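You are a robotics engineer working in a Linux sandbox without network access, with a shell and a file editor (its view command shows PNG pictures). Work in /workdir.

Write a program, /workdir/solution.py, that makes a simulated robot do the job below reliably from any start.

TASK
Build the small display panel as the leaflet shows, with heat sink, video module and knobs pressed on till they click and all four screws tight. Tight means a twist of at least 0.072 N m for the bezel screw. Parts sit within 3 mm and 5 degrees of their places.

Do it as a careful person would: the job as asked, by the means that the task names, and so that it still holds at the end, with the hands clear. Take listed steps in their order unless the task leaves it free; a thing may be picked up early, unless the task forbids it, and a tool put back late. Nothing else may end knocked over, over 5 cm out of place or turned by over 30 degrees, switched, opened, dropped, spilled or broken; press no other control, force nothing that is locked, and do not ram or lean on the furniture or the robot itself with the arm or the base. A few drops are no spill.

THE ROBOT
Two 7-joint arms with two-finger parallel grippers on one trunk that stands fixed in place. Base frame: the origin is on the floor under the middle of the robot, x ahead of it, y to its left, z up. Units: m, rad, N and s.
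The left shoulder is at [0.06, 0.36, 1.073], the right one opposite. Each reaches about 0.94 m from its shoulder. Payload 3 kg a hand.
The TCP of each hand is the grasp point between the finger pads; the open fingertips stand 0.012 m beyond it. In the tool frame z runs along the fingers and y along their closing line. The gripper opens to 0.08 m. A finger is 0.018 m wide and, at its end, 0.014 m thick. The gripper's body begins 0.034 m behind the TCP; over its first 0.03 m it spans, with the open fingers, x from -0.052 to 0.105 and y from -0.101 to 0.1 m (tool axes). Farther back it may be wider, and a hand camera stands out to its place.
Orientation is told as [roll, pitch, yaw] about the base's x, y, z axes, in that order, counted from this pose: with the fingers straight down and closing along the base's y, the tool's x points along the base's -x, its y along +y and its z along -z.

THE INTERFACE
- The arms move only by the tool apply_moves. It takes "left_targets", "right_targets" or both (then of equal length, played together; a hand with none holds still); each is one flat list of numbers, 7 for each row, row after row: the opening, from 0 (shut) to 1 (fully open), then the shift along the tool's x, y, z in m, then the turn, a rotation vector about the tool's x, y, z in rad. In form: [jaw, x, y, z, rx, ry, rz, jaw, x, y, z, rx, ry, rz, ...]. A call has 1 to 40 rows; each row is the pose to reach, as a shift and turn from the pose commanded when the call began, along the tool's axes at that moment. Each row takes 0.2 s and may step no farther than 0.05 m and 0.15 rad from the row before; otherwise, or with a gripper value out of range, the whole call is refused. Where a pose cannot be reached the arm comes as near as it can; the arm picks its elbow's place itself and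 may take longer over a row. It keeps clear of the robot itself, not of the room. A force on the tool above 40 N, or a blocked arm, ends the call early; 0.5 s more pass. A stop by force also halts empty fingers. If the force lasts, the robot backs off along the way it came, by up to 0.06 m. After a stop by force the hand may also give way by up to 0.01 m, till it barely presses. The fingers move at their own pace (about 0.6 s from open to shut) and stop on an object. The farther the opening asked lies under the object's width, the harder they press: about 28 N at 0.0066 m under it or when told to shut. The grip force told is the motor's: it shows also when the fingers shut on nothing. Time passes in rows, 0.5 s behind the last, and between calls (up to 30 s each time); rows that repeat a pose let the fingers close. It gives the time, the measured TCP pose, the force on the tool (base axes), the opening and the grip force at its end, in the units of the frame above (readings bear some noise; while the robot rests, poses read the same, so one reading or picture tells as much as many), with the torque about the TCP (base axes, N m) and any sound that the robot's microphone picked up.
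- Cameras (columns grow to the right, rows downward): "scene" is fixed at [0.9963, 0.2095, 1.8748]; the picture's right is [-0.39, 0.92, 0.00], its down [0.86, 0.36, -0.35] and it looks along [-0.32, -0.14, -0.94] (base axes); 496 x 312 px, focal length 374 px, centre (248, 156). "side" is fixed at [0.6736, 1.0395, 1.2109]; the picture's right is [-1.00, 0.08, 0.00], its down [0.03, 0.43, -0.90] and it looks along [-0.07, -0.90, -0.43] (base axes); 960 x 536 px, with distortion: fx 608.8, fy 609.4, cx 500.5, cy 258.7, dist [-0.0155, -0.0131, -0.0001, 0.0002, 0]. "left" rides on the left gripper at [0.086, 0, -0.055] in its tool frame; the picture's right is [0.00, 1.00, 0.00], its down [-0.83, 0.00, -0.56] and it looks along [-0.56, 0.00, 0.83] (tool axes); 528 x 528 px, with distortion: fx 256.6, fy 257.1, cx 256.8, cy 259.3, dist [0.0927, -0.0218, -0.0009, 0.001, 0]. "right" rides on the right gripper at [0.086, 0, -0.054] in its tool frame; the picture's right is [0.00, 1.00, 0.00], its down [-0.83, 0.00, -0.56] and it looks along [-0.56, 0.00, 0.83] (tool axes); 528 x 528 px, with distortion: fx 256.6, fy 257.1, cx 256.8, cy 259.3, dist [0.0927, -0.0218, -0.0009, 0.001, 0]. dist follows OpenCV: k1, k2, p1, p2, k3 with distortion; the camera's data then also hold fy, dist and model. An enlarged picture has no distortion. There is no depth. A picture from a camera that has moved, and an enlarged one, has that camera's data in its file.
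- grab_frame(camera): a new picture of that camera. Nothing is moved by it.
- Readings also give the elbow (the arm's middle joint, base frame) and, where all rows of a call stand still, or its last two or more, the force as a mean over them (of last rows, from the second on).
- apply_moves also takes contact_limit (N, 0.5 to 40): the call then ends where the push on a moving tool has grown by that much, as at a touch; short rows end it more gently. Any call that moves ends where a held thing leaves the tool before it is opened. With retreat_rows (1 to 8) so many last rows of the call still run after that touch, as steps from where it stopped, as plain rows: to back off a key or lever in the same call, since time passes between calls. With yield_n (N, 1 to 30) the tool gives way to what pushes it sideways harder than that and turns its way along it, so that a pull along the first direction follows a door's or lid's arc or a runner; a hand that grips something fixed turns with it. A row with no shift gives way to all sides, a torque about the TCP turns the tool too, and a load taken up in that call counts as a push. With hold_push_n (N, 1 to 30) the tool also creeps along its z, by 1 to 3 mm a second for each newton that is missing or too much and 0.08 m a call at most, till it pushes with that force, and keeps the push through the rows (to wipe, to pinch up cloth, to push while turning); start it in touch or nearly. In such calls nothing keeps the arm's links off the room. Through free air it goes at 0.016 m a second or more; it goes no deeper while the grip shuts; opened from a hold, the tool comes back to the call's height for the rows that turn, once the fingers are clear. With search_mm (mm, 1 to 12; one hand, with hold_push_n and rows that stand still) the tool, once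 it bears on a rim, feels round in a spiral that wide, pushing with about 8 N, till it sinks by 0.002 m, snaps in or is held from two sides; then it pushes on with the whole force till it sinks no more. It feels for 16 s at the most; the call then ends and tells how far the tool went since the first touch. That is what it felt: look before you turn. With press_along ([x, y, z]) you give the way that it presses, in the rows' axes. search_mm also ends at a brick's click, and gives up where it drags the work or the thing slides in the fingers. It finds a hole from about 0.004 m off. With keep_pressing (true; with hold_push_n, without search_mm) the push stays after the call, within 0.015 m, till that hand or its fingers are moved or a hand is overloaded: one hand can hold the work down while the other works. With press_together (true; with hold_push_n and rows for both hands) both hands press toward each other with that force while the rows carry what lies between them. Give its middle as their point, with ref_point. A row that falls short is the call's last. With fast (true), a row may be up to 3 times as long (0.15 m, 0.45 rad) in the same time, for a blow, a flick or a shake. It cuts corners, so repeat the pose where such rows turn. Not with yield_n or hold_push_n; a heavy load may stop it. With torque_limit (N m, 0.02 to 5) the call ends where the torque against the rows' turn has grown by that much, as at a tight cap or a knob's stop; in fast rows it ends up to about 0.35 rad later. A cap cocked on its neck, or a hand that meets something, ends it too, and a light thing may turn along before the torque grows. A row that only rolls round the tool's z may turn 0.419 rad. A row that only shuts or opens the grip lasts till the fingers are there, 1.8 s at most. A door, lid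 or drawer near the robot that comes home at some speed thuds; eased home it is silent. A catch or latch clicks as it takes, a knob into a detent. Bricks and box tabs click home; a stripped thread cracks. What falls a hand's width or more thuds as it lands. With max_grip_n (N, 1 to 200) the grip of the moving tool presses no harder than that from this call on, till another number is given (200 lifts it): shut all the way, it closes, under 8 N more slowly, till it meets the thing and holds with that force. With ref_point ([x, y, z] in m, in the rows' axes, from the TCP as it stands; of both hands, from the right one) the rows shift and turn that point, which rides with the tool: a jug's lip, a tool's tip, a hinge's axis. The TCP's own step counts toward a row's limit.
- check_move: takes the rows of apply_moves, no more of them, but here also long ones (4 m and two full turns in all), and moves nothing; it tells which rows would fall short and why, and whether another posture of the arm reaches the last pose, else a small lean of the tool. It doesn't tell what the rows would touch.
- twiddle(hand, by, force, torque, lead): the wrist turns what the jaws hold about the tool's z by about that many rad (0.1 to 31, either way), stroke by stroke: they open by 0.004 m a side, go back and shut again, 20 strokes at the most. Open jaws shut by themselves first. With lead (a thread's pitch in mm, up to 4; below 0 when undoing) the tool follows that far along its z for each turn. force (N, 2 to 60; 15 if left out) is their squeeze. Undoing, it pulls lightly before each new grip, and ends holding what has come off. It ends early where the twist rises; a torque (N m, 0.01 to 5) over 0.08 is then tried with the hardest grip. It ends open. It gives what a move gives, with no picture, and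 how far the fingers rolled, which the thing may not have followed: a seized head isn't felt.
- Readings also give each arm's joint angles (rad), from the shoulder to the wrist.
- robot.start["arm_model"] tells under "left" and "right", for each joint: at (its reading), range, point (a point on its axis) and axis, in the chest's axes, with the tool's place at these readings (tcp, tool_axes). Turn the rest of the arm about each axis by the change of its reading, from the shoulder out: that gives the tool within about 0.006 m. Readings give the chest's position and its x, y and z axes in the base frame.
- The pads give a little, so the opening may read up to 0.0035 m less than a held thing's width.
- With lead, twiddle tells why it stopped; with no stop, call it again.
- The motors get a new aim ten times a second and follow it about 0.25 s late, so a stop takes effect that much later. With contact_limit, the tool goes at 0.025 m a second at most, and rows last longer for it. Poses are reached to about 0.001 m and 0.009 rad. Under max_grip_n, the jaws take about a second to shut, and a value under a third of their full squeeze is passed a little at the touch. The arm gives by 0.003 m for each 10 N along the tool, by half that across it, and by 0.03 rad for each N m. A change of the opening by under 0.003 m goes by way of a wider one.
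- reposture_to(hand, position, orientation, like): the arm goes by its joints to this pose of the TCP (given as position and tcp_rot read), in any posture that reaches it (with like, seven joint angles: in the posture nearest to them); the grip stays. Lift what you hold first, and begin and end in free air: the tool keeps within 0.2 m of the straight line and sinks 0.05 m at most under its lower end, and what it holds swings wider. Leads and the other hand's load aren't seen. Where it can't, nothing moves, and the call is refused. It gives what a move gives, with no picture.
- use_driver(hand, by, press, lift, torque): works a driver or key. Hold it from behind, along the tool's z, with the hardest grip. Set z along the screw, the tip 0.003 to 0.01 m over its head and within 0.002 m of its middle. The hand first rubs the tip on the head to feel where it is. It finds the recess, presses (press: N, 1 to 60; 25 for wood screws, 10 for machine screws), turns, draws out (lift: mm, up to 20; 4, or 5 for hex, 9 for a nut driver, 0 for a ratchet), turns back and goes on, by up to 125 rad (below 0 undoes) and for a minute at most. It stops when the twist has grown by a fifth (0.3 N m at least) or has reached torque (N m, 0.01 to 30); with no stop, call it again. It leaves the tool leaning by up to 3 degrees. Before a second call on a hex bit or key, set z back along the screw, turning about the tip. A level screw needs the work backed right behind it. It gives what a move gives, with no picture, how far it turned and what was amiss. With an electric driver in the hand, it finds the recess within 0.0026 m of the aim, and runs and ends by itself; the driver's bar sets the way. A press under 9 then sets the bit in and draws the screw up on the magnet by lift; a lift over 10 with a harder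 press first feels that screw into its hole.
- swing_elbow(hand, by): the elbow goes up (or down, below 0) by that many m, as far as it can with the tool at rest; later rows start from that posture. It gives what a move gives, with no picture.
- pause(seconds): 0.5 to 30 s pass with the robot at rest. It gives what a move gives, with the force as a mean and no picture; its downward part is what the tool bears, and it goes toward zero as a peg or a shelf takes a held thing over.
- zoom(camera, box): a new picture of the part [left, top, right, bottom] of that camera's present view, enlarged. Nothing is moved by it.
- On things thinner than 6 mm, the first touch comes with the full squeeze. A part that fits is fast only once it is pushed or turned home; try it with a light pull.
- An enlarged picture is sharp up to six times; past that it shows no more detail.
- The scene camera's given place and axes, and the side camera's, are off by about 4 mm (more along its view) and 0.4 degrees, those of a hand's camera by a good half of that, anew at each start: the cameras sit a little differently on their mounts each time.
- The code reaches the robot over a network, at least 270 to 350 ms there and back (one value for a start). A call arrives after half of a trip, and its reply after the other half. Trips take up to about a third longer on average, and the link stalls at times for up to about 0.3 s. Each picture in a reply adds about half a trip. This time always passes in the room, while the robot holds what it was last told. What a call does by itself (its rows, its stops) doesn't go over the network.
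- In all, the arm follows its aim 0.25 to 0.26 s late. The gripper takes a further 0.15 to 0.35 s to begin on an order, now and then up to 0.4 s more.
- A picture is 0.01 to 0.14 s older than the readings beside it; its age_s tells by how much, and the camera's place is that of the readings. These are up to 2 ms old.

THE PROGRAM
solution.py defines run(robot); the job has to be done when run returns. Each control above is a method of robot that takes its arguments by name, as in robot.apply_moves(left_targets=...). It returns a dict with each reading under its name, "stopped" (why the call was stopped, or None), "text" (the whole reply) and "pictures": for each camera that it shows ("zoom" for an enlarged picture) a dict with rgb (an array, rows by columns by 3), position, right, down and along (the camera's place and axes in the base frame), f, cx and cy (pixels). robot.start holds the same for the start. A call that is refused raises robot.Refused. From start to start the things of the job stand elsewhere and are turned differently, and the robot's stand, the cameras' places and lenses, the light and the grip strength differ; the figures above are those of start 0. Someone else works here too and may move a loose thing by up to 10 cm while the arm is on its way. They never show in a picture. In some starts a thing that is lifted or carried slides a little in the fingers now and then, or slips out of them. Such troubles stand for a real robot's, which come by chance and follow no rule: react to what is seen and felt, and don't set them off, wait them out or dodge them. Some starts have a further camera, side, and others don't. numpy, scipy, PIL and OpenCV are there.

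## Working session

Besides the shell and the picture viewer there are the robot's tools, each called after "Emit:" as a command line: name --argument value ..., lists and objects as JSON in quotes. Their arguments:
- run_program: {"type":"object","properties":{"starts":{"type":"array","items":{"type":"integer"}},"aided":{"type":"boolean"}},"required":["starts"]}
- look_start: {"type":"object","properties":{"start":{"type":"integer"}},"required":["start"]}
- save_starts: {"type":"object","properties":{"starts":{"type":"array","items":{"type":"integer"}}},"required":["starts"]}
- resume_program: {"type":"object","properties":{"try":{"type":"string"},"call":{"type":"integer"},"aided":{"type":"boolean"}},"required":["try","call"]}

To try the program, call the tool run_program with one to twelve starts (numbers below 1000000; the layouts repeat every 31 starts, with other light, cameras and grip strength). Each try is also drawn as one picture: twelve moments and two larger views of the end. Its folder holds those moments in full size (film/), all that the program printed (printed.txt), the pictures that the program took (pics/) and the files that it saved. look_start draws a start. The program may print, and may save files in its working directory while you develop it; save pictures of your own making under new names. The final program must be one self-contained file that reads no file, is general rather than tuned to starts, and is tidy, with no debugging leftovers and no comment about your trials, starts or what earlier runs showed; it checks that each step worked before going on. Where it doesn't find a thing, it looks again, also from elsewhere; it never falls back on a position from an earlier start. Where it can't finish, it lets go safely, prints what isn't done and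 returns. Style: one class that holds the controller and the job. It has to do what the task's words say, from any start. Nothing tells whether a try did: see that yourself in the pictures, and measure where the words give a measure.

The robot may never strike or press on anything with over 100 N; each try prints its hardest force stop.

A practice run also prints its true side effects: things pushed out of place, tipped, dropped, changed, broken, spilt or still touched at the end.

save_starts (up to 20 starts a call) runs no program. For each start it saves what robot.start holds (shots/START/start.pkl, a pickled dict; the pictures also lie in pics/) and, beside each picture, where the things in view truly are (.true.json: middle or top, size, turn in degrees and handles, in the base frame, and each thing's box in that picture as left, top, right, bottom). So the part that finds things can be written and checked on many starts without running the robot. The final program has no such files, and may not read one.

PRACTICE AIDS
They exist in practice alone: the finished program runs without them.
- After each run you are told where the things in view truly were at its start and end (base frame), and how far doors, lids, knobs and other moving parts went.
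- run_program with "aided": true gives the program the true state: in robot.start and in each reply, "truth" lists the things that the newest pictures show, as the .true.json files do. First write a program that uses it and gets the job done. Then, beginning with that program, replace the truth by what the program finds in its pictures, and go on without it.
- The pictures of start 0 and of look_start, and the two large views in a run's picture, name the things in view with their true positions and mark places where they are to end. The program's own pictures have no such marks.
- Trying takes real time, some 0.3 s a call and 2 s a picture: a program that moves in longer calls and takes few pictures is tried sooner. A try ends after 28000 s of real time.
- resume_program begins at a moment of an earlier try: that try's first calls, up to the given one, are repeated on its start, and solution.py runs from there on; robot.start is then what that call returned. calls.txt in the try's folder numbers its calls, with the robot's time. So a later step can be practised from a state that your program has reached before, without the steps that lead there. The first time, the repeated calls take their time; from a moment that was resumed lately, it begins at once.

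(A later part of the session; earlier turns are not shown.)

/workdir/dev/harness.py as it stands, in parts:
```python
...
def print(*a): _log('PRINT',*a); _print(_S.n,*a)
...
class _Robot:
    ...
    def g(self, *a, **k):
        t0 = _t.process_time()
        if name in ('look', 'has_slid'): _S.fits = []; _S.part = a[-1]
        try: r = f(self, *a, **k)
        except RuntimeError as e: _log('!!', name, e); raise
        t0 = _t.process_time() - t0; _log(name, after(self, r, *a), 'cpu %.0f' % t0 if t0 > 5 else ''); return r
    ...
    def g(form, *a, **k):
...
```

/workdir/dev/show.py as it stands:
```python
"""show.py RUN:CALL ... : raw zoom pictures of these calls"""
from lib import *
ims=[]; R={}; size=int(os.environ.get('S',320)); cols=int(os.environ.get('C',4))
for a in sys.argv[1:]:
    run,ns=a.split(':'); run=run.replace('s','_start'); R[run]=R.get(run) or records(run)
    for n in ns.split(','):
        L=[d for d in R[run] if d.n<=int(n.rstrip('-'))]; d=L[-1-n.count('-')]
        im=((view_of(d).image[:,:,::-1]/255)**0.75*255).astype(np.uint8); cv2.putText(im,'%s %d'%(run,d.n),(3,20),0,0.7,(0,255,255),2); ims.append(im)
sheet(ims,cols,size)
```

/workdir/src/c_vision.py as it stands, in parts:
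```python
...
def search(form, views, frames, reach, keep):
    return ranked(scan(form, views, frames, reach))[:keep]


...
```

```bash
cd /workdir/dev; ./lg 043_start110 600 612 150 | grep -v -E "gauge|saved"; grep -c press_home ../runs/043_*/log.txt | tr '\n' ' '; grep -E "snap|press_home" ../runs/043_start114/log.txt | cut -c1-100 | head -40; ./lg 043_start113 296 372 150 | grep -v -E "gauge|saved" | head -40;  ./lg 043_start113 476 490 150;  ./lg 043_start115 355 530 150| grep -v -E "gauge|saved" | head -50
```

```text
 600 1077 plan knob left w30 cost 3.8 grip 0 pick [ 2.9 -1.  -4.8] 
 604 1085    .mv left 3 z 833.3 F [1.2 1.3 1.9] w 0.1 snap r10 touch 
 605 1088    .mv left 20 z 833.1 F [-3.4  3.5 17.8] w 0.1   
 606 1092 press_home False 
 612 1098 look knob left ok q0.80 e5.0 rel (-98.9 0.6 47.1 y102.2 t1.6)  
../runs/043_start104/log.txt:4 ../runs/043_start106/log.txt:4 ../runs/043_start107/log.txt:4 ../runs/043_start108/log.txt:4 ../runs/043_start109/log.txt:4 ../runs/043_start110/log.txt:26 ../runs/043_start111/log.txt:4 ../runs/043_start112/log.txt:17 ../runs/043_start113/log.txt:2 ../runs/043_start114/log.txt:5 ../runs/043_start115/log.txt:2 ../runs/043_start130/log.txt:4  135  232    .mv right 3 z 787.8 F [ 0.3 -0.4  0.2] w 29.0 snap r7 touch 
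 154  272 press_home True 
 175  310    .mv right 3 z 783.9 F [-0.2 -0.7 -1. ] w 39.6 snap r8 touch 
 191  341 press_home True 
 621 1126    .mv right z 823.6 F [-1.  -0.2 -0.3] w 28.8 snap  
 651 1177 press_home False 
 721 1287    .mv right 10 3 z 824.5 F [-1.4 -0.3  1.5] w 28.8 snap r8 sank 
 736 1317 press_home True 
 792 1395    .mv right 10 3 z 823.3 F [-0.4 -1.3  2.8] w 28.6 snap r8 sank 
 810 1433 press_home True 
 300  574 look bezel left ok q0.87 e9.4 rel (-319.0 109.6 5.1 y6.1 t0.4)  
 300  574 plan None 
 300  574 plan None 
 300  574 plan None 
 300  574 plan None 
 304  609    .mv left 3 z 772.1 F [-0.3 -0.3  0.6] w 69.6   
 304  613 !! drag the bezel is not to be got at
 304  613 !! set_aside the bezel is not to be got at
 304  613 !! install the bezel is not to be got at
 313  626 look bezel left ok q0.90 e10.5 rel (-319.5 109.3 5.2 y5.9 t0.4)  
 313  626 hunt bezel -> bezel (907.0 408.6 759.3 y-84.3 t0.4) 
 317  632 look bezel left ok q0.91 e10.7 rel (-319.4 109.4 5.2 y6.0 t0.5)  
 317  632 plan None 
 317  632 plan None 
 317  632 plan None 
 317  632 plan None 
 321  667    .mv left 3 z 770.9 F [-1.3 -0.1 -0.4] w 69.8   
 321  671 !! drag the bezel is not to be got at
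 321  671 !! set_aside the bezel is not to be got at
 321  671 !! install the bezel is not to be got at
 330  684 look bezel left ok q0.91 e10.8 rel (-319.3 109.1 5.0 y6.1 t0.3)  
 330  684 hunt bezel -> bezel (906.7 408.4 759.0 y-84.1 t0.3) 
 334  690 look bezel left ok q0.91 e10.6 rel (-319.3 109.1 5.1 y6.1 t0.4)  
 334  690 plan None 
 334  690 plan None 
 334  690 plan None 
 334  690 plan None 
 338  726    .mv left 3 z 769.9 F [1.1 0.6 2.1] w 0.2   
 338  729 !! drag the bezel is not to be got at
 338  729 !! set_aside the bezel is not to be got at
 338  729 !! install the bezel is not to be got at
 347  741 look bezel left ok q0.90 e10.6 rel (-318.9 107.5 4.9 y5.9 t0.4)  
 347  741 hunt bezel -> bezel (905.1 408.0 759.0 y-84.3 t0.4) 
 351  748 look bezel left ok q0.90 e10.6 rel (-318.9 107.3 5.1 y5.9 t0.4)  
 351  748 plan None 
 351  748 plan None 
 351  748 plan None 
 351  748 plan None 
 355  783    .mv left 3 z 771.7 F [-0.4 -0.7 -1.4] w 70.3   
 355  787 !! drag the bezel is not to be got at
 480 1077 has_slid screw True q0.80 e4.4 [1.68 1.08 -2.10|-4.0 -2.8 -0.7]  at [  7. -13. -39.] 
 483 1080 has_slid screw False q0.77 e4.0 [0.25 0.45 -0.63|-4.6 -3.2 -3.3]  at [  7. -13. -39.] 
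 484 1080 gauge bezel right q0.87 e5.4 (795.6 91.9 754.0 y-90.3 t0.0) 
 486 1083    .mv right 3 z 821.4 F [-0.2  0.   1.2] w 8.1  r4 touch 
 487 1085    .mv right 8 3 z 815.1 F [-0.5 -0.5  1.1] w 0.0  r8 sank 
 487 1098 !! install the screw slipped out of the fingers
 358  671 look screw right ok q0.67 e3.8 rel (77.0 -184.0 -13.9 y86.2 t1.2)  
 358  671 plan screw right w9 cost -0.8 grip 0 pick [-1.   0.7  6.7] 
 362  679    .mv right 4 z 761.5 F [0.2 0.4 0.4] w 15.7   
 363  685 close_on w 7.9 hover q0.81 e4.5 off [-0.40 0.21 -0.05|0.0 -0.0 -0.1] 
 366  687    .mv right z 842.5 F [ 0.5 -0.5 -1. ] w 0.2  r15 the held thing left the tool 
 366  691 !! install the screw slipped out of the fingers
 371  696 look screw right ok q0.73 e2.9 rel (-68.9 -9.9 50.2 y-143.6 t118.6)  
 376  706 look screw right ok q0.71 e2.4 rel (-72.7 -9.3 47.6 y-88.0 t117.3)  
 386  722 look screw right ok q0.80 e2.7 rel (-61.2 -23.1 62.7 y88.5 t150.4)  
 393  734 look screw right NO q0.65 e1.7 rel (-73.2 12.3 43.0 y43.0 t89.3)  
 402  750 look screw right ok q0.66 e3.7 rel (-15.3 -68.2 -1.9 y79.2 t0.6)  
 402  750 hunt screw -> screw (576.2 5.3 752.1 y-10.9 t0.6) cpu 27
 406  760 look screw right ok q0.66 e3.7 rel (-15.3 -67.7 -1.3 y84.3 t1.9)  
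 407  760 plan screw left w9 cost 3.5 grip 5 pick [ 0.1 -6.8 73.8] 
 414  779    .mv left 4 z 775.0 F [ 0.2 -0.2  0.6] w 16.3   
 415  784 close_on w 7.9 hover q0.68 e3.0 off [0.71 -0.37 -0.37|-0.1 0.1 0.4] 
 420  793 has_slid screw False q0.87 e5.0 [0.10 -0.12 -0.66|-0.5 1.3 -14.8]  at [-4. -2.  7.] 
 423  797    .mv left 3 z 814.0 F [-0.5  0.3 -0.2] w 8.1  r10 touch 
 431  810 look screw left ok q0.84 e6.2 rel (-110.2 41.5 37.6 y100.0 t1.2)  
 441  829 look screw right ok q0.67 e3.9 rel (193.2 155.2 -13.9 y84.0 t2.7)  
 441  829 plan screw right w9 cost 4.5 grip 0 pick [  2.7   0.1 -18. ] 
 445  839    .mv right 4 z 761.0 F [ 0.8 -0.1  0.6] w 16.1   
 446  845 close_on w 7.5 hover q0.65 e2.8 off [0.37 -1.62 -0.46|0.2 -0.1 0.0] 
 451  853 has_slid screw True q0.89 e5.0 [1.65 0.77 -1.24|2.0 1.5 -25.4]  at [ 0. -0.  5.] 
 454  857 has_slid screw False q0.89 e5.0 [-0.27 -0.48 0.18|2.2 0.8 15.1]  at [-0. -0. 20.] 
 457  860    .mv right 3 z 813.9 F [0.6 0.3 0.7] w 7.5  r8 touch 
 465  872 look screw right ok q0.79 e5.4 rel (-111.2 -42.1 38.1 y-167.5 t1.7)  
 473  889 look screw right ok q0.65 e3.2 rel (498.0 -11.9 -13.8 y91.6 t3.2)  
 473  889 plan screw right w9 cost 3.7 grip 0 pick [-2.3  2.2  0.8] 
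 477  897    .mv right 4 z 761.7 F [-0.4  0.8  0.5] w 15.9   
 478  902 close_on w 7.6 hover q0.76 e3.9 off [-1.14 -0.12 0.19|-0.0 0.1 -0.2] 
 483  910 has_slid screw False q0.93 e5.5 [-0.74 0.48 -0.45|2.8 -2.8 -11.2]  at [0. 0. 6.] 
 486  914    .mv right 3 z 822.9 F [ 0.4 -0.9 -0.5] w 7.6  r4 touch 
 487  916    .mv right 8 3 z 816.0 F [-0.7 -0.3  1.1] w 7.8  r8 sank 
 495  930 look screw right ok q0.71 e4.3 rel (109.8 -45.1 38.1 y166.5 t5.0)  
 496  930 plan screw right w9 cost 5.5 grip 0 pick [-3.7 -3.4 52.6] 
 500  943    .mv right 4 z 814.9 F [-0.5 -0.7 -0.4] w 15.6   
 501  948 close_on w 7.6 hover q0.68 e2.8 off [0.43 0.56 0.08|0.2 0.1 -0.1] 
 505  954 has_slid screw True q0.87 e3.8 [3.81 -0.82 -2.18|8.4 9.7 -33.8]  at [-0. -0.  6.] 
 508  961 has_slid screw False q0.90 e5.0 [-0.20 -0.05 0.10|0.4 -0.8 5.5]  at [ 13.  -1. -42.] 
 511  963    .mv right 3 z 823.3 F [0.4 0.3 1.9] w 7.6  r4 touch 
 512  965    .mv right 8 3 z 822.7 F [-2.4 -1.1  7.9] w 7.7   
 520  994 look screw right ok q0.70 e2.7 rel (114.7 -44.8 62.9 y145.7 t150.2)  
 521  994 plan None 
 521  994 plan None 
 521  994 plan None 
 521  994 plan None 
 525 1034    .mv right 3 z 824.9 F [ 0.2  0.1 -0.9] w 66.6   
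 525 1037 !! drag the screw is not to be got at
 525 1037 !! set_aside the screw is not to be got at
```

```bash
cd /workdir/dev; python3 - <<'E'
import glob,re
n=0
for f in sorted(glob.glob('/workdir/runs/0[34]*/log.txt')):
    if f.split('/')[3][:3]<'036': continue
    L=open(f).read().split('\n')
    for i,l in enumerate(L):
        m=re.search(r'\.mv \w+ 3 z (8[12]\d\.\d).* w ([6-9]\.\d)',l)
        if m:
            n+=1
            if ' 8 3 z' in L[i+1]:
                hs=[x for x in L[max(0,i-4):i] if 'has_slid' in x][-1]; g=[x for x in L[max(0,i-3):i] if 'gauge' in x]
                print(f.split('/')[3],l.split()[0],m.group(1),'|',L[i+1][22:75].strip(),'|',hs[25:].strip()[:90],'|',g[-1][22:].strip() if g else '')
print(n)
E
./lg 043_start115 473 521 150 | grep -E "gauge"; ./lg 043_start114 590 655 150 | grep -v saved; S=380 C=4 python3 show.py 043s115:483,495-,495,508,520-,520 043s113:480,483
```

```text
036_start31 342 823.3 | 8 3 z 815.1 F [0.3 0.1 0.6] w 7.6  r8 sank | False q0.88 e5.0 [-0.78 -0.02 0.47|0.3 0.2 2.4] T-err [ 0.  -1.8  0.6] tilt 0 foot 814 at  | right q0.87 e5.9 (746.7 90.1 754.1 y-89.9 t0.0)
036_start31 402 822.1 | 8 3 z 815.6 F [ 1.1 -0.8  1.6] w 7.6  r8 sank OUT | False q0.83 e4.7 [-0.90 -0.09 0.85|-3.1 1.4 -9.8] T-err [-1.  -2.5  0.8] tilt 1 foot 817 a | right q0.96 e5.1 (745.7 88.6 754.1 y-89.9 t0.0)
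036_start34 318 819.4 | 8 3 z 813.7 F [ 0.1 -0.1  1. ] w 7.9  r8 sank | False q0.92 e5.6 [0.29 -0.18 -0.37|-0.3 0.2 -4.2] T-err [ 0.1  0.1 -0.2] tilt 0 foot 816 a | right q0.78 e4.6 (743.3 42.5 754.1 y-90.0 t0.0)
036_start34 344 823.5 | 8 3 z 823.0 F [2.1 0.1 6.7] w 7.7 | False q0.84 e4.7 [-0.49 -0.27 0.84|-2.7 1.7 -8.2] T-err [-0.8 -3.2  1.4] tilt 3 foot 814 a | right q0.78 e4.2 (744.3 42.6 754.1 y-89.9 t0.0)
036_start34 364 821.6 | 8 3 z 813.3 F [-0.7  0.6  2.3] w 7.8  r8 sank | False q0.83 e4.6 [-0.08 -0.05 -0.06|-1.6 -0.1 -7.4] T-err [-0.3 -0.5  0.2] tilt 1 foot 813 | right q0.85 e5.5 (746.1 40.2 754.1 y-90.0 t0.0)
036_start34 424 821.8 | 8 3 z 813.6 F [ 0.6 -0.7 -0.1] w 8.1  r8 sank | False q0.91 e5.4 [-0.06 -0.31 -0.45|0.2 -1.5 5.3] T-err [ 0.5  0.6 -0.1] tilt 2 foot 814 a | right q0.81 e3.6 (746.1 40.9 754.1 y-90.2 t0.0)
036_start38 367 821.2 | 8 3 z 821.1 F [-0.2 -1.3  8.5] w 7.6   OUT | False q0.89 e5.4 [-1.12 0.50 0.42|-0.9 1.7 -3.0] T-err [-1.5 -2.8  0.4] tilt 2 foot 815 at | right q0.94 e5.2 (795.2 92.8 754.0 y-89.9 t0.0)
036_start38 387 822.9 | 8 3 z 815.6 F [-0.7  0.6  0.9] w 7.8  r8 sank | False q0.85 e4.8 [0.77 -0.62 -0.49|0.3 -0.1 4.5] T-err [ 0.3 -0.5 -0.7] tilt 1 foot 814 at | right q0.90 e4.9 (795.0 92.6 754.0 y-90.0 t0.0)
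036_start38 413 824.4 | 8 3 z 816.2 F [ 0.2 -0.2  1.7] w 7.9  r8 sank | False q0.76 e3.4 [-0.37 0.40 0.38|-2.9 -0.4 -6.6] T-err [-0.6  1.8 -0.2] tilt 1 foot 814 a | left q0.79 e4.4 (795.0 88.2 754.0 y-89.4 t0.0)
036_start38 445 821.8 | 8 3 z 815.5 F [ 0.  -0.7  2.1] w 7.7  r8 sank | False q0.77 e4.1 [0.35 -0.24 -0.12|-2.6 -0.5 -7.5] T-err [-1.9 -2.3  0.3] tilt 2 foot 815  | right q0.90 e5.2 (795.8 92.1 754.0 y-89.5 t0.0)
036_start47 381 821.5 | 8 3 z 814.4 F [0.5 0.  1.1] w 7.9  r8 sank | False q0.80 e4.3 [0.87 0.10 -0.60|-1.6 0.0 -3.3] T-err [ 0.7 -0.2 -0.6] tilt 1 foot 815 at | right q0.84 e6.2 (746.4 -7.3 754.0 y-90.0 t0.0)
036_start47 403 822.9 | 8 3 z 814.3 F [ 0.  -1.1  1.3] w 8.1  r8 sank | False q0.94 e5.8 [-0.54 -0.19 0.21|-0.3 -4.2 -9.2] T-err [-0.5 -0.7  0.2] tilt 4 foot 814  | right q0.83 e6.0 (746.1 -8.6 754.0 y-90.1 t0.0)
036_start49 318 820.4 | 8 3 z 813.5 F [ 0.3 -0.1  0.3] w 7.9  r8 sank | False q0.83 e4.5 [-0.36 -0.09 0.35|0.4 0.2 1.9] T-err [ 0.8 -0.7 -0.6] tilt 1 foot 817 at  | right q0.85 e6.0 (696.9 -59.0 754.0 y-89.9 t0.0)
036_start49 371 820.6 | 8 3 z 813.2 F [ 0.2 -0.3  0.5] w 7.8  r8 sank | False q0.92 e5.4 [0.10 -0.07 -1.37|-4.7 -0.4 11.5] T-err [ 0.6  0.2 -1.4] tilt 5 foot 814  | right q0.83 e5.2 (696.1 -59.2 754.0 y-90.6 t0.0)
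036_start49 447 823.7 | 8 3 z 816.0 F [ 0.8 -0.9 -0.4] w 7.8  r8 sank | False q0.80 e4.2 [-0.26 0.06 0.66|1.3 4.2 -12.3] T-err [-0.  -1.3 -0.4] tilt 9 foot 814 at | left q0.78 e3.2 (694.9 -59.6 754.0 y-89.9 t0.0)
036_start50 383 815.9 | 8 3 z 815.0 F [-0.6 -0.5  0.9] w 7.9  r8 sank | False q0.96 e6.0 [-0.54 0.93 0.93|-2.8 -1.2 3.8] T-err [ 0.6 -0.6  0.7] tilt 3 foot 814 at | right q0.90 e4.4 (694.3 141.8 754.0 y-90.1 t0.0)
036_start50 412 824.2 | 8 3 z 816.3 F [-0.2  0.4  0.8] w 8.0  r8 sank | False q0.90 e5.6 [0.44 0.42 -0.12|-0.6 -1.3 -1.3] T-err [-0.3 -0.4  0. ] tilt 1 foot 815 a | right q0.97 e4.7 (695.4 140.9 754.0 y-89.7 t0.0)
039_start35 353 822.5 | 8 3 z 814.2 F [0.1 0.  1.3] w 7.8  r8 sank | False q0.92 e5.6 [0.48 -0.55 -0.22|0.4 -0.9 -11.1] T-err [-0.2 -0.6  0.9] tilt 1 foot 813  | right q0.76 e4.1 (744.6 -8.6 754.0 y-89.9 t0.0)
039_start37 432 819.7 | 8 3 z 814.0 F [-0.9 -0.4  1.2] w 7.8  r8 sank | False q0.89 e5.2 [-1.43 0.39 1.05|-0.8 -4.4 -15.2] T-err [-0.8 -1.7 -0.1] tilt 5 foot 817  | right q0.90 e6.7 (744.7 91.8 754.0 y-89.6 t0.0)
039_start37 499 821.6 | 8 3 z 813.5 F [0.5 0.3 0.9] w 7.5  r8 sank | True q0.84 e4.2 [-2.56 0.82 2.29|-3.6 1.9 -4.9] T-err [-0.1 -1.5 -3. ] tilt 13 foot 813 at | left q0.90 e7.3 (744.4 89.6 754.0 y-89.5 t0.0)
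039_start41 593 820.9 | 8 3 z 813.3 F [ 0.3 -0.6  1.2] w 8.1  r8 sank | False q0.88 e5.2 [-0.99 -0.81 0.36|6.5 -1.5 -6.9] T-err [-1.  -1.2  1. ] tilt 7 foot 814 a | right q0.84 e3.8 (794.5 139.5 753.9 y-90.3 t0.0)
039_start41 618 822.7 | 8 3 z 815.4 F [-0.2 -0.4 -0.1] w 7.9  r8 sank | False q0.91 e5.6 [-1.31 -0.46 -0.12|-1.7 -7.9 -6.7] T-err [-1.3  1.  -1.1] tilt 8 foot 814 | left q0.97 e4.9 (793.7 139.8 753.9 y-90.0 t0.0)
039_start42 705 818.1 | 8 3 z 811.2 F [0.4 0.  1.6] w 8.0  r8 sank | False q0.95 e5.4 [-0.77 -1.05 0.04|4.8 2.8 3.1] T-err [-0.1 -0.2  0.3] tilt 6 foot 816 at  | left q0.89 e7.2 (744.8 91.4 754.0 y-90.4 t0.0)
039_start43 415 820.5 | 8 3 z 814.7 F [-0.6  0.2  0.8] w 8.2  r8 sank | False q0.87 e5.2 [0.12 -0.12 -0.20|1.2 0.3 -2.3] T-err [-1.  -0.1 -0.2] tilt 2 foot 814 at | right q0.88 e5.6 (794.8 42.5 754.0 y-89.5 t0.0)
039_start43 697 823.3 | 8 3 z 814.8 F [ 0.1  0.5 -0.7] w 7.9  r8 sank | False q0.85 e4.5 [-0.49 -0.07 -0.10|-3.6 -3.6 1.4] T-err [-0.4 -0.3  2.2] tilt 2 foot 812  | right q0.93 e7.4 (796.5 38.8 754.0 y-90.3 t0.0)
039_start62 401 823.2 | 8 3 z 815.2 F [-0.5  0.4  0.5] w 7.6  r8 sank | False q0.88 e5.0 [0.58 -0.06 -0.94|-3.4 -1.3 -10.2] T-err [-0.7 -0.7 -1.1] tilt 3 foot 813 | right q0.87 e6.6 (745.9 90.9 754.1 y-89.8 t0.0)
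039_start63 800 820.9 | 8 3 z 813.3 F [ 0.1 -0.3  1.5] w 8.2  r8 sank | False q0.82 e4.6 [-0.98 -0.30 0.87|1.7 -0.5 -12.7] T-err [-1.5  1.2  1.3] tilt 2 foot 815  | left q0.93 e6.4 (743.7 90.1 754.0 y-89.8 t0.0)
039_start63 867 822.4 | 8 3 z 813.2 F [-0.2 -0.1  1.6] w 7.8  r8 sank | False q0.95 e5.8 [0.36 0.41 -0.04|-0.1 -2.3 -16.6] T-err [-2.  -1.1  1.5] tilt 2 foot 813  | right q0.82 e3.3 (746.5 91.3 754.0 y-89.8 t0.0)
039_start78 637 822.8 | 8 3 z 815.3 F [-0.9 -0.3  0.9] w 7.5  r8 sank | False q0.91 e5.4 [0.06 -1.28 -0.68|2.6 -1.4 4.8] T-err [-0.7 -0.5 -0.4] tilt 3 foot 814 at | right q0.87 e6.6 (745.1 -9.8 754.0 y-89.9 t0.0)
039_start79 794 823.1 | 8 3 z 813.2 F [-1.  -0.6  0.1] w 7.8  r8 sank | False q0.96 e5.9 [-0.11 -0.02 -0.57|1.3 -2.1 0.6] T-err [ 0.3 -0.5 -0.7] tilt 3 foot 815 a | right q0.71 e3.5 (694.9 92.5 754.0 y-90.0 t0.0)
040_start20 369 821.8 | 8 3 z 814.6 F [-0.9  0.9  0.9] w 7.5  r8 sank | False q0.66 e2.7 [-4.94 -0.78 3.31|6.2 -4.8 9.7]  at [-0. -0. -3.] | left q0.88 e6.7 (795.5 90.3 754.0 y-89.6 t0.0)
040_start20 1152 822.3 | 8 3 z 813.7 F [-1.2 -0.5  0.3] w 8.0  r8 sank | False q0.88 e5.0 [0.05 0.15 0.02|-1.6 2.1 18.6]  at [ 0.  0. -1.] | left q0.73 e2.5 (795.1 91.3 754.0 y-89.9 t0.0)
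040_start21 320 822.9 | 8 3 z 815.0 F [ 0.1 -0.1  0.4] w 7.3  r8 sank | False q0.95 e5.8 [-0.38 0.43 -0.09|-1.6 -1.5 0.9]  at [-0. -0. -0.] | right q0.85 e6.3 (694.8 -59.0 754.0 y-90.5 t0.0)
040_start22 326 822.1 | 8 3 z 813.1 F [-0.9 -0.1  1. ] w 7.7  r8 sank | False q0.91 e5.3 [-0.75 1.15 0.06|-0.5 -2.1 -3.6]  at [-0. -0. -7.] | right q0.84 e6.2 (643.8 -7.5 754.0 y-90.4 t0.0)
040_start22 351 822.8 | 8 3 z 813.3 F [ 0.2 -0.2  1.2] w 8.1  r8 sank | False q0.92 e5.5 [-0.76 -0.16 0.19|1.0 -0.8 -7.2]  at [-0. -0. -7.] | right q0.84 e6.2 (644.7 -9.6 754.0 y-90.3 t0.0)
040_start22 410 821.9 | 8 3 z 813.2 F [0.3 0.4 1.2] w 8.1  r8 sank | False q0.89 e5.2 [0.15 1.42 0.03|-2.2 -1.2 4.1]  at [0. 0. 5.] | right q0.97 e5.3 (643.9 -11.5 754.0 y-90.8 t0.0)
040_start24 313 822.4 | 8 3 z 813.2 F [-1.6  0.6  0.7] w 7.8  r8 sank | False q0.93 e5.8 [0.58 -0.51 -0.70|-0.3 0.4 5.4]  at [ 0. -0.  7.] | right q0.71 e3.5 (695.4 41.4 754.0 y-89.6 t0.0)
040_start25 382 822.3 | 8 3 z 813.2 F [0.  0.9 0.1] w 8.1  r8 sank | False q0.95 e5.8 [0.14 -1.16 0.00|-0.4 -1.1 2.8]  at [0. 0. 7.] | right q0.78 e3.5 (697.8 -7.3 754.0 y-90.2 t0.0)
040_start25 407 825.2 | 8 3 z 815.2 F [-0.4 -0.2  1.2] w 8.0  r8 sank | False q0.91 e5.3 [0.44 -0.73 0.20|2.1 4.8 -5.6]  at [-0.  0.  7.] | right q0.82 e3.7 (695.9 -10.3 754.0 y-90.0 t0.0)
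040_start26 294 824.0 | 8 3 z 815.3 F [-1.2  0.   0.5] w 7.9  r8 sank | False q0.84 e4.8 [-0.78 0.27 0.63|-0.3 -1.0 -2.7]  at [ 0. -0. -1.] | left q0.91 e6.9 (695.1 90.5 754.0 y-90.3 t0.0)
040_start26 326 823.4 | 8 3 z 815.5 F [ 1.4 -0.4  1.3] w 8.0  r8 sank | False q0.87 e5.1 [-0.92 -0.57 0.48|3.6 0.1 -6.8]  at [-0.  0. -1.] | left q0.98 e5.3 (694.6 91.1 754.0 y-89.9 t0.0)
040_start28 322 822.1 | 8 3 z 815.3 F [1.3 1.  1.4] w 7.6  r8 sank | False q0.76 e3.9 [0.44 -0.34 -0.28|4.5 -1.3 6.8]  at [-15.  -4. -16.] | left q0.68 e2.8 (645.9 89.1 754.1 y-90.0 t0.0)
040_start28 353 822.4 | 8 3 z 814.2 F [-0.3 -0.6  1.7] w 7.6  r8 sank | False q0.76 e3.9 [-0.08 -0.44 0.03|3.5 1.4 -4.4]  at [-0. -0.  1.] | right q0.73 e3.7 (644.5 90.8 754.1 y-90.4 t0.0)
040_start29 478 824.2 | 8 3 z 815.8 F [-0.7 -1.  -0.9] w 7.7  r8 sank | False q0.81 e4.4 [0.30 -0.06 -0.40|-3.0 -1.1 -10.2]  at [ 14. -14. -40.] | right q0.98 e5.3 (746.1 89.1 754.1 y-89.5 t0.0)
040_start30 339 823.6 | 8 3 z 815.4 F [ 0.1 -0.1  0.8] w 7.6  r8 sank | False q0.90 e5.3 [-0.74 0.98 0.33|-0.3 -1.2 3.7]  at [ 0. -0. -2.] | right q0.69 e3.3 (644.5 142.2 754.0 y-89.9 t0.0)
040_start30 459 825.2 | 8 3 z 816.5 F [ 0.7 -1.   1.2] w 7.6  r8 sank | False q0.81 e4.4 [-0.14 -0.02 0.65|-1.3 0.6 -10.8]  at [-0. -1. 24.] | left q0.81 e5.0 (646.0 139.2 754.0 y-90.2 t0.0)
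041_start102 301 823.7 | 8 3 z 814.8 F [ 0.4 -0.6 -0.2] w 7.8  r8 sank | False q0.93 e5.6 [-0.84 -0.76 0.75|4.0 -0.2 -8.3]  at [ 6. -1. 57.] | right q0.84 e3.3 (644.1 -8.8 754.1 y-89.4 t0.0)
041_start102 360 821.9 | 8 3 z 813.2 F [ 0.6 -0.3  0.9] w 8.0  r8 sank | False q0.94 e5.8 [-0.23 0.25 -0.11|0.3 -0.8 1.1]  at [ -0.   0. -24.] | right q0.68 e2.6 (646.1 -7.6 754.1 y-90.6 t0.0)
041_start103 335 822.5 | 8 3 z 814.6 F [0.2 0.3 0.1] w 7.9  r8 sank | False q0.92 e5.5 [0.57 -1.37 -0.19|1.6 -1.3 28.7]  at [0. 0. 0.] | right q0.84 e3.7 (794.8 139.4 754.0 y-89.9 t0.0)
041_start103 367 823.7 | 8 3 z 815.8 F [-0.6  0.7  0.2] w 7.9  r8 sank | False q0.88 e4.5 [-0.24 -0.39 0.26|-2.6 -1.5 -7.0]  at [  7. -24. -56.] | right q0.98 e5.6 (795.7 138.5 754.0 y-89.6 t0.0)
041_start103 419 822.9 | 8 3 z 815.3 F [-0.1 -0.7  1. ] w 7.7  r8 sank | False q0.80 e4.2 [0.04 0.59 -1.01|-1.2 -2.7 0.2]  at [ 0.  0. -6.] | left q0.64 e1.9 (795.9 139.9 754.0 y-89.9 t0.0)
041_start105 446 824.2 | 8 3 z 815.6 F [ 0.3 -0.7  0.2] w 7.8  r8 sank | False q0.88 e5.2 [-0.71 -0.26 -0.96|1.8 -2.4 15.1]  at [-0. -0.  2.] | left q0.79 e3.0 (795.3 40.5 754.0 y-90.1 t0.0)
041_start93 400 821.9 | 8 3 z 813.3 F [-0.9 -1.   1.5] w 7.8  r8 sank | False q0.96 e5.9 [-0.66 -0.37 0.30|1.0 -1.6 7.9]  at [ -0.   0. -13.] | right q0.73 e2.6 (744.3 94.0 754.1 y-89.6 t0.0)
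041_start93 422 822.6 | 8 3 z 813.1 F [0.8 0.9 0.3] w 8.0  r8 sank | False q0.95 e5.9 [0.55 -0.22 -0.16|-0.1 3.7 1.7]  at [ 0. -0.  2.] | right q0.90 e4.7 (744.6 90.6 754.1 y-90.1 t0.0)
041_start95 294 824.2 | 8 3 z 816.7 F [0.2 0.3 0.8] w 8.1  r8 sank | False q0.95 e5.8 [-0.45 0.33 0.10|-0.3 -0.9 0.1]  at [ 0. -0. -1.] | right q0.85 e6.4 (694.7 -57.8 753.9 y-90.2 t0.0)
041_start96 336 821.9 | 8 3 z 813.4 F [-0.7 -0.4  0.8] w 8.1  r8 sank | False q0.94 e5.7 [-0.55 -0.04 -0.30|-0.5 -0.5 17.7]  at [-0. -0.  8.] | right q0.72 e3.6 (746.0 40.4 754.1 y-90.1 t0.0)
041_start97 375 823.8 | 8 3 z 815.2 F [ 0.5 -0.1  0.5] w 8.1  r8 sank | False q0.97 e6.0 [-0.94 -0.03 0.55|0.0 -1.0 -2.9]  at [ 0. -0. -5.] | right q0.75 e2.8 (747.6 -9.1 754.0 y-89.9 t0.0)
041_start97 397 823.4 | 8 3 z 815.4 F [0.5 0.8 1.4] w 8.3  r8 sank | False q0.87 e5.1 [0.31 0.12 0.55|1.4 2.9 4.9]  at [ 0.  0. -5.] | right q0.82 e3.4 (745.6 -9.4 754.0 y-90.2 t0.0)
041_start99 452 824.1 | 8 3 z 815.8 F [0.1 0.2 2. ] w 7.9  r8 sank | False q0.89 e5.3 [-1.00 -0.37 0.87|2.0 -0.7 5.7]  at [ 14. -14. -41.] | right q0.96 e4.9 (745.4 91.2 754.1 y-90.0 t0.0)
043_start104 303 822.8 | 8 3 z 817.0 F [-0.4  0.4  1.3] w 7.8  r8 sank | False q0.88 e4.9 [-0.03 -1.31 0.15|7.1 -2.1 -12.2]  at [  3. -20.  95.] | right q0.82 e4.6 (743.6 91.8 754.0 y-89.6 t0.0)
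043_start104 331 826.1 | 8 3 z 824.9 F [1.2 0.2 8.2] w 8.2 | False q0.89 e3.9 [-0.32 0.16 -0.01|1.3 -0.4 1.6]  at [-27. -25.   9.] | left q0.60 e1.6 (745.4 90.3 754.0 y-89.6 t0.0)
043_start104 351 820.1 | 8 3 z 813.2 F [-0.4  0.   1.6] w 7.9  r8 sank | False q0.87 e5.0 [0.18 -0.45 -0.48|0.1 1.3 10.1]  at [ 0.  0. 43.] | left q0.99 e5.8 (746.0 88.8 754.0 y-89.6 t0.0)
043_start111 325 823.9 | 8 3 z 815.9 F [0.7 0.2 0.8] w 7.4  r8 sank | False q0.92 e5.4 [-0.74 0.37 0.22|-1.7 -0.4 -0.3]  at [-0.  0. -1.] | right q0.88 e4.4 (694.5 -61.0 754.0 y-89.7 t0.0)
043_start111 353 822.1 | 8 3 z 813.8 F [0.3 0.7 0.7] w 8.0  r8 sank | False q0.93 e5.6 [-0.58 -0.41 0.69|1.3 -1.9 -6.3]  at [ 0. -0. -3.] | right q0.56 e1.2 (695.5 -60.0 754.0 y-89.9 t0.0)
043_start111 381 822.8 | 8 3 z 814.8 F [0.5 0.4 1.7] w 7.8  r8 sank | False q0.97 e6.0 [0.79 -0.66 0.62|2.3 -1.1 -5.3]  at [ 0. -0. -5.] | right q0.96 e5.2 (694.8 -62.4 754.0 y-89.8 t0.0)
043_start112 364 822.6 | 8 3 z 813.4 F [ 0.1 -0.8  1.1] w 8.0  r8 sank | False q0.96 e5.9 [0.05 -0.13 -1.52|0.2 -2.3 -47.1]  at [ 0. -0. 11.] | right q0.91 e4.8 (695.5 139.6 754.0 y-90.4 t0.0)
043_start113 453 821.9 | 8 3 z 813.3 F [-0.8  0.4  0.5] w 7.8  r8 sank | False q0.89 e5.4 [-0.49 0.03 0.51|1.5 -1.0 -2.8]  at [-0.  0. 18.] | right q0.79 e3.5 (795.5 89.8 754.0 y-91.0 t0.0)
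043_start113 486 821.4 | 8 3 z 815.1 F [-0.5 -0.5  1.1] w 0.0  r8 sank | False q0.77 e4.0 [0.25 0.45 -0.63|-4.6 -3.2 -3.3]  at [  7. -13. -39.] | right q0.87 e5.4 (795.6 91.9 754.0 y-90.3 t0.0)
043_start114 293 824.2 | 8 3 z 816.0 F [-0.1  0.3 -0.2] w 8.1  r8 sank | False q0.91 e5.4 [-0.61 -0.12 0.42|-0.4 -1.0 -0.2]  at [ 0. -0. -1.] | right q0.85 e6.3 (695.7 -56.8 754.0 y-89.6 t0.0)
043_start114 315 823.0 | 8 3 z 815.8 F [-0.1  0.   1.4] w 7.8  r8 sank | False q0.93 e5.6 [-0.40 -1.06 0.10|2.9 -0.9 -6.8]  at [-0.  0. -1.] | right q0.84 e6.2 (695.5 -57.2 754.0 y-90.2 t0.0)
043_start115 342 822.7 | 8 3 z 814.6 F [1.8 0.1 0.2] w 7.9  r8 sank | False q0.94 e5.7 [-0.35 -0.37 -0.38|0.0 -2.4 5.1]  at [-0.  0. -6.] | right q0.83 e6.1 (643.7 -8.8 754.0 y-90.4 t0.0)
043_start115 486 822.9 | 8 3 z 816.0 F [-0.7 -0.3  1.1] w 7.8  r8 sank | False q0.93 e5.5 [-0.74 0.48 -0.45|2.8 -2.8 -11.2]  at [0. 0. 6.] | right q0.74 e2.7 (643.9 -7.8 754.0 y-89.6 t0.0)
043_start115 511 823.3 | 8 3 z 822.7 F [-2.4 -1.1  7.9] w 7.7 | False q0.90 e5.0 [-0.20 -0.05 0.10|0.4 -0.8 5.5]  at [ 13.  -1. -42.] | right q0.81 e5.5 (644.3 -7.3 754.0 y-90.0 t0.0)
043_start130 350 822.7 | 8 3 z 815.2 F [-1.3  0.9  2.2] w 7.6  r8 sank | False q0.85 e4.7 [-1.15 -0.70 0.73|2.2 -0.3 -5.3]  at [ 0.  0. -2.] | left q0.92 e7.2 (745.9 90.6 754.1 y-90.0 t0.0)
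043_start130 381 819.3 | 8 3 z 815.5 F [ 0.8 -1.2 -0.2] w 7.8  r8 sank | False q0.88 e5.1 [0.41 -0.08 -0.32|0.5 -0.2 8.0]  at [  3.  -3. -24.] | right q0.87 e6.1 (745.4 92.9 754.1 y-89.4 t0.0)
043_start130 403 823.9 | 8 3 z 823.3 F [-1.2  2.3  8.2] w 7.7 | False q0.88 e5.1 [-0.70 -0.34 0.78|2.2 -0.7 0.7]  at [  4.  -4. -25.] | right q0.87 e6.0 (745.4 92.5 754.1 y-90.2 t0.0)
043_start130 425 824.7 | 8 3 z 816.1 F [-0.2  0.8  0.5] w 7.8  r8 sank | False q0.85 e4.8 [-0.60 0.41 0.00|-1.7 -0.4 4.2]  at [  4.  -2. -11.] | right q0.89 e6.6 (745.9 92.1 754.1 y-90.1 t0.0)
253
 484  910 gauge bezel right q0.74 e2.7 (643.9 -7.8 754.0 y-89.6 t0.0) 
 496  930 gauge bezel right q0.87 e6.9 (644.2 -9.6 754.0 y-89.8 t0.0) 
 509  961 gauge bezel right q0.81 e5.5 (644.3 -7.3 754.0 y-90.0 t0.0) 
 521  994 gauge bezel right q0.89 e6.0 (644.4 -8.0 754.0 y-90.1 t0.0) 
 592 1073 look knob right ok q0.69 e3.5 rel (102.7 0.2 50.2 y87.7 t2.1)  
 593 1073 gauge bezel right q0.94 e7.6 (693.8 -58.1 754.0 y-90.0 t0.0) 
 593 1073 plan knob right w30 cost -0.2 grip 0 pick [-2.1 -0.6 -5. ] 
 597 1081    .mv right 4 z 824.6 F [-0.1 -0.2  0. ] w 37.6   
 598 1086 close_on w 28.7 hover q0.88 e4.1 off [0.11 -0.28 -0.87|-0.0 0.1 0.1] 
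 602 1090 has_slid knob False q0.86 e4.0 [-1.60 0.32 0.50|-1.9 -2.3 -0.7]  at [-0. -0. -3.] 
 603 1090 gauge bezel right q0.87 e4.9 (694.7 -56.3 754.0 y-90.0 t0.0) 
 605 1093    .mv right 3 z 835.5 F [ 0.2 -0.1  0.3] w 28.7  r3 touch 
 606 1094    .mv right 10 z 834.8 F [ 0.3 -1.4 10.1] w 28.7   
 607 1097    .mv right 10 3 z 823.0 F [-0.7 -0.5  0.3] w 28.7  r8 sank 
 615 1114 look knob right ok q0.63 e2.9 rel (101.6 1.2 47.9 y92.3 t4.9)  
 616 1114 gauge bezel right q0.94 e7.5 (693.9 -57.9 754.0 y-90.0 t0.0) 
 616 1114 plan knob right w30 cost -0.0 grip 0 pick [-3.8 -3.2 -0.6] 
 620 1122    .mv right 4 z 823.3 F [-0.2 -0.8 -0.6] w 37.4   
 621 1126    .mv right z 823.6 F [-1.  -0.2 -0.3] w 28.8 snap  
 621 1127 close_on w 28.8 hover q0.73 e2.9 off [-1.35 0.04 0.45|-0.0 -0.0 0.2] 
 622 1127    .mv right z 838.6 F [ 2.8  3.3 -4.8] w 28.4   
 625 1131 has_slid knob True q0.83 e3.3 [1.13 -0.38 -0.01|-0.0 6.0 1.0]  at [-0. -0. -3.] 
 628 1134 has_slid knob True q0.82 e3.2 [1.16 -0.01 -0.13|3.4 6.5 12.3]  at [ 5. -3. -2.] 
 631 1138 has_slid knob False q0.79 e2.9 [0.83 -0.26 0.36|3.7 5.7 9.9]  at [12. -5. -4.] 
 632 1138 gauge bezel right q0.16 e-2.8 (693.9 -57.9 754.0 y-90.0 t0.0) 
 634 1141    .mv right 3 z 832.9 F [-0.4 -1.6 -2.1] w 28.3  r6 touch 
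 635 1143    .mv right 10 z 824.4 F [-4.2 -7.6  6.9] w 28.3   
 636 1146    .mv right 10 3 z 824.4 F [ 1.5  0.5 -1.5] w 28.3  r8 sank 
 644 1161 look knob right ok q0.66 e3.2 rel (100.6 1.3 48.8 y141.9 t2.3)  
 645 1161 gauge bezel right q0.95 e7.6 (693.8 -58.0 754.0 y-90.2 t0.0) 
 645 1161 plan knob right w30 cost 3.8 grip 0 pick [-1.5 -1.8  4.3] 
 649 1170    .mv right 3 z 833.3 F [ 0.7 -0.6 -0.7] w 0.0  r8 touch 
 650 1173    .mv right 20 z 833.2 F [-6.7 -4.5 20.1] w 0.0   
 651 1177 press_home False 
```

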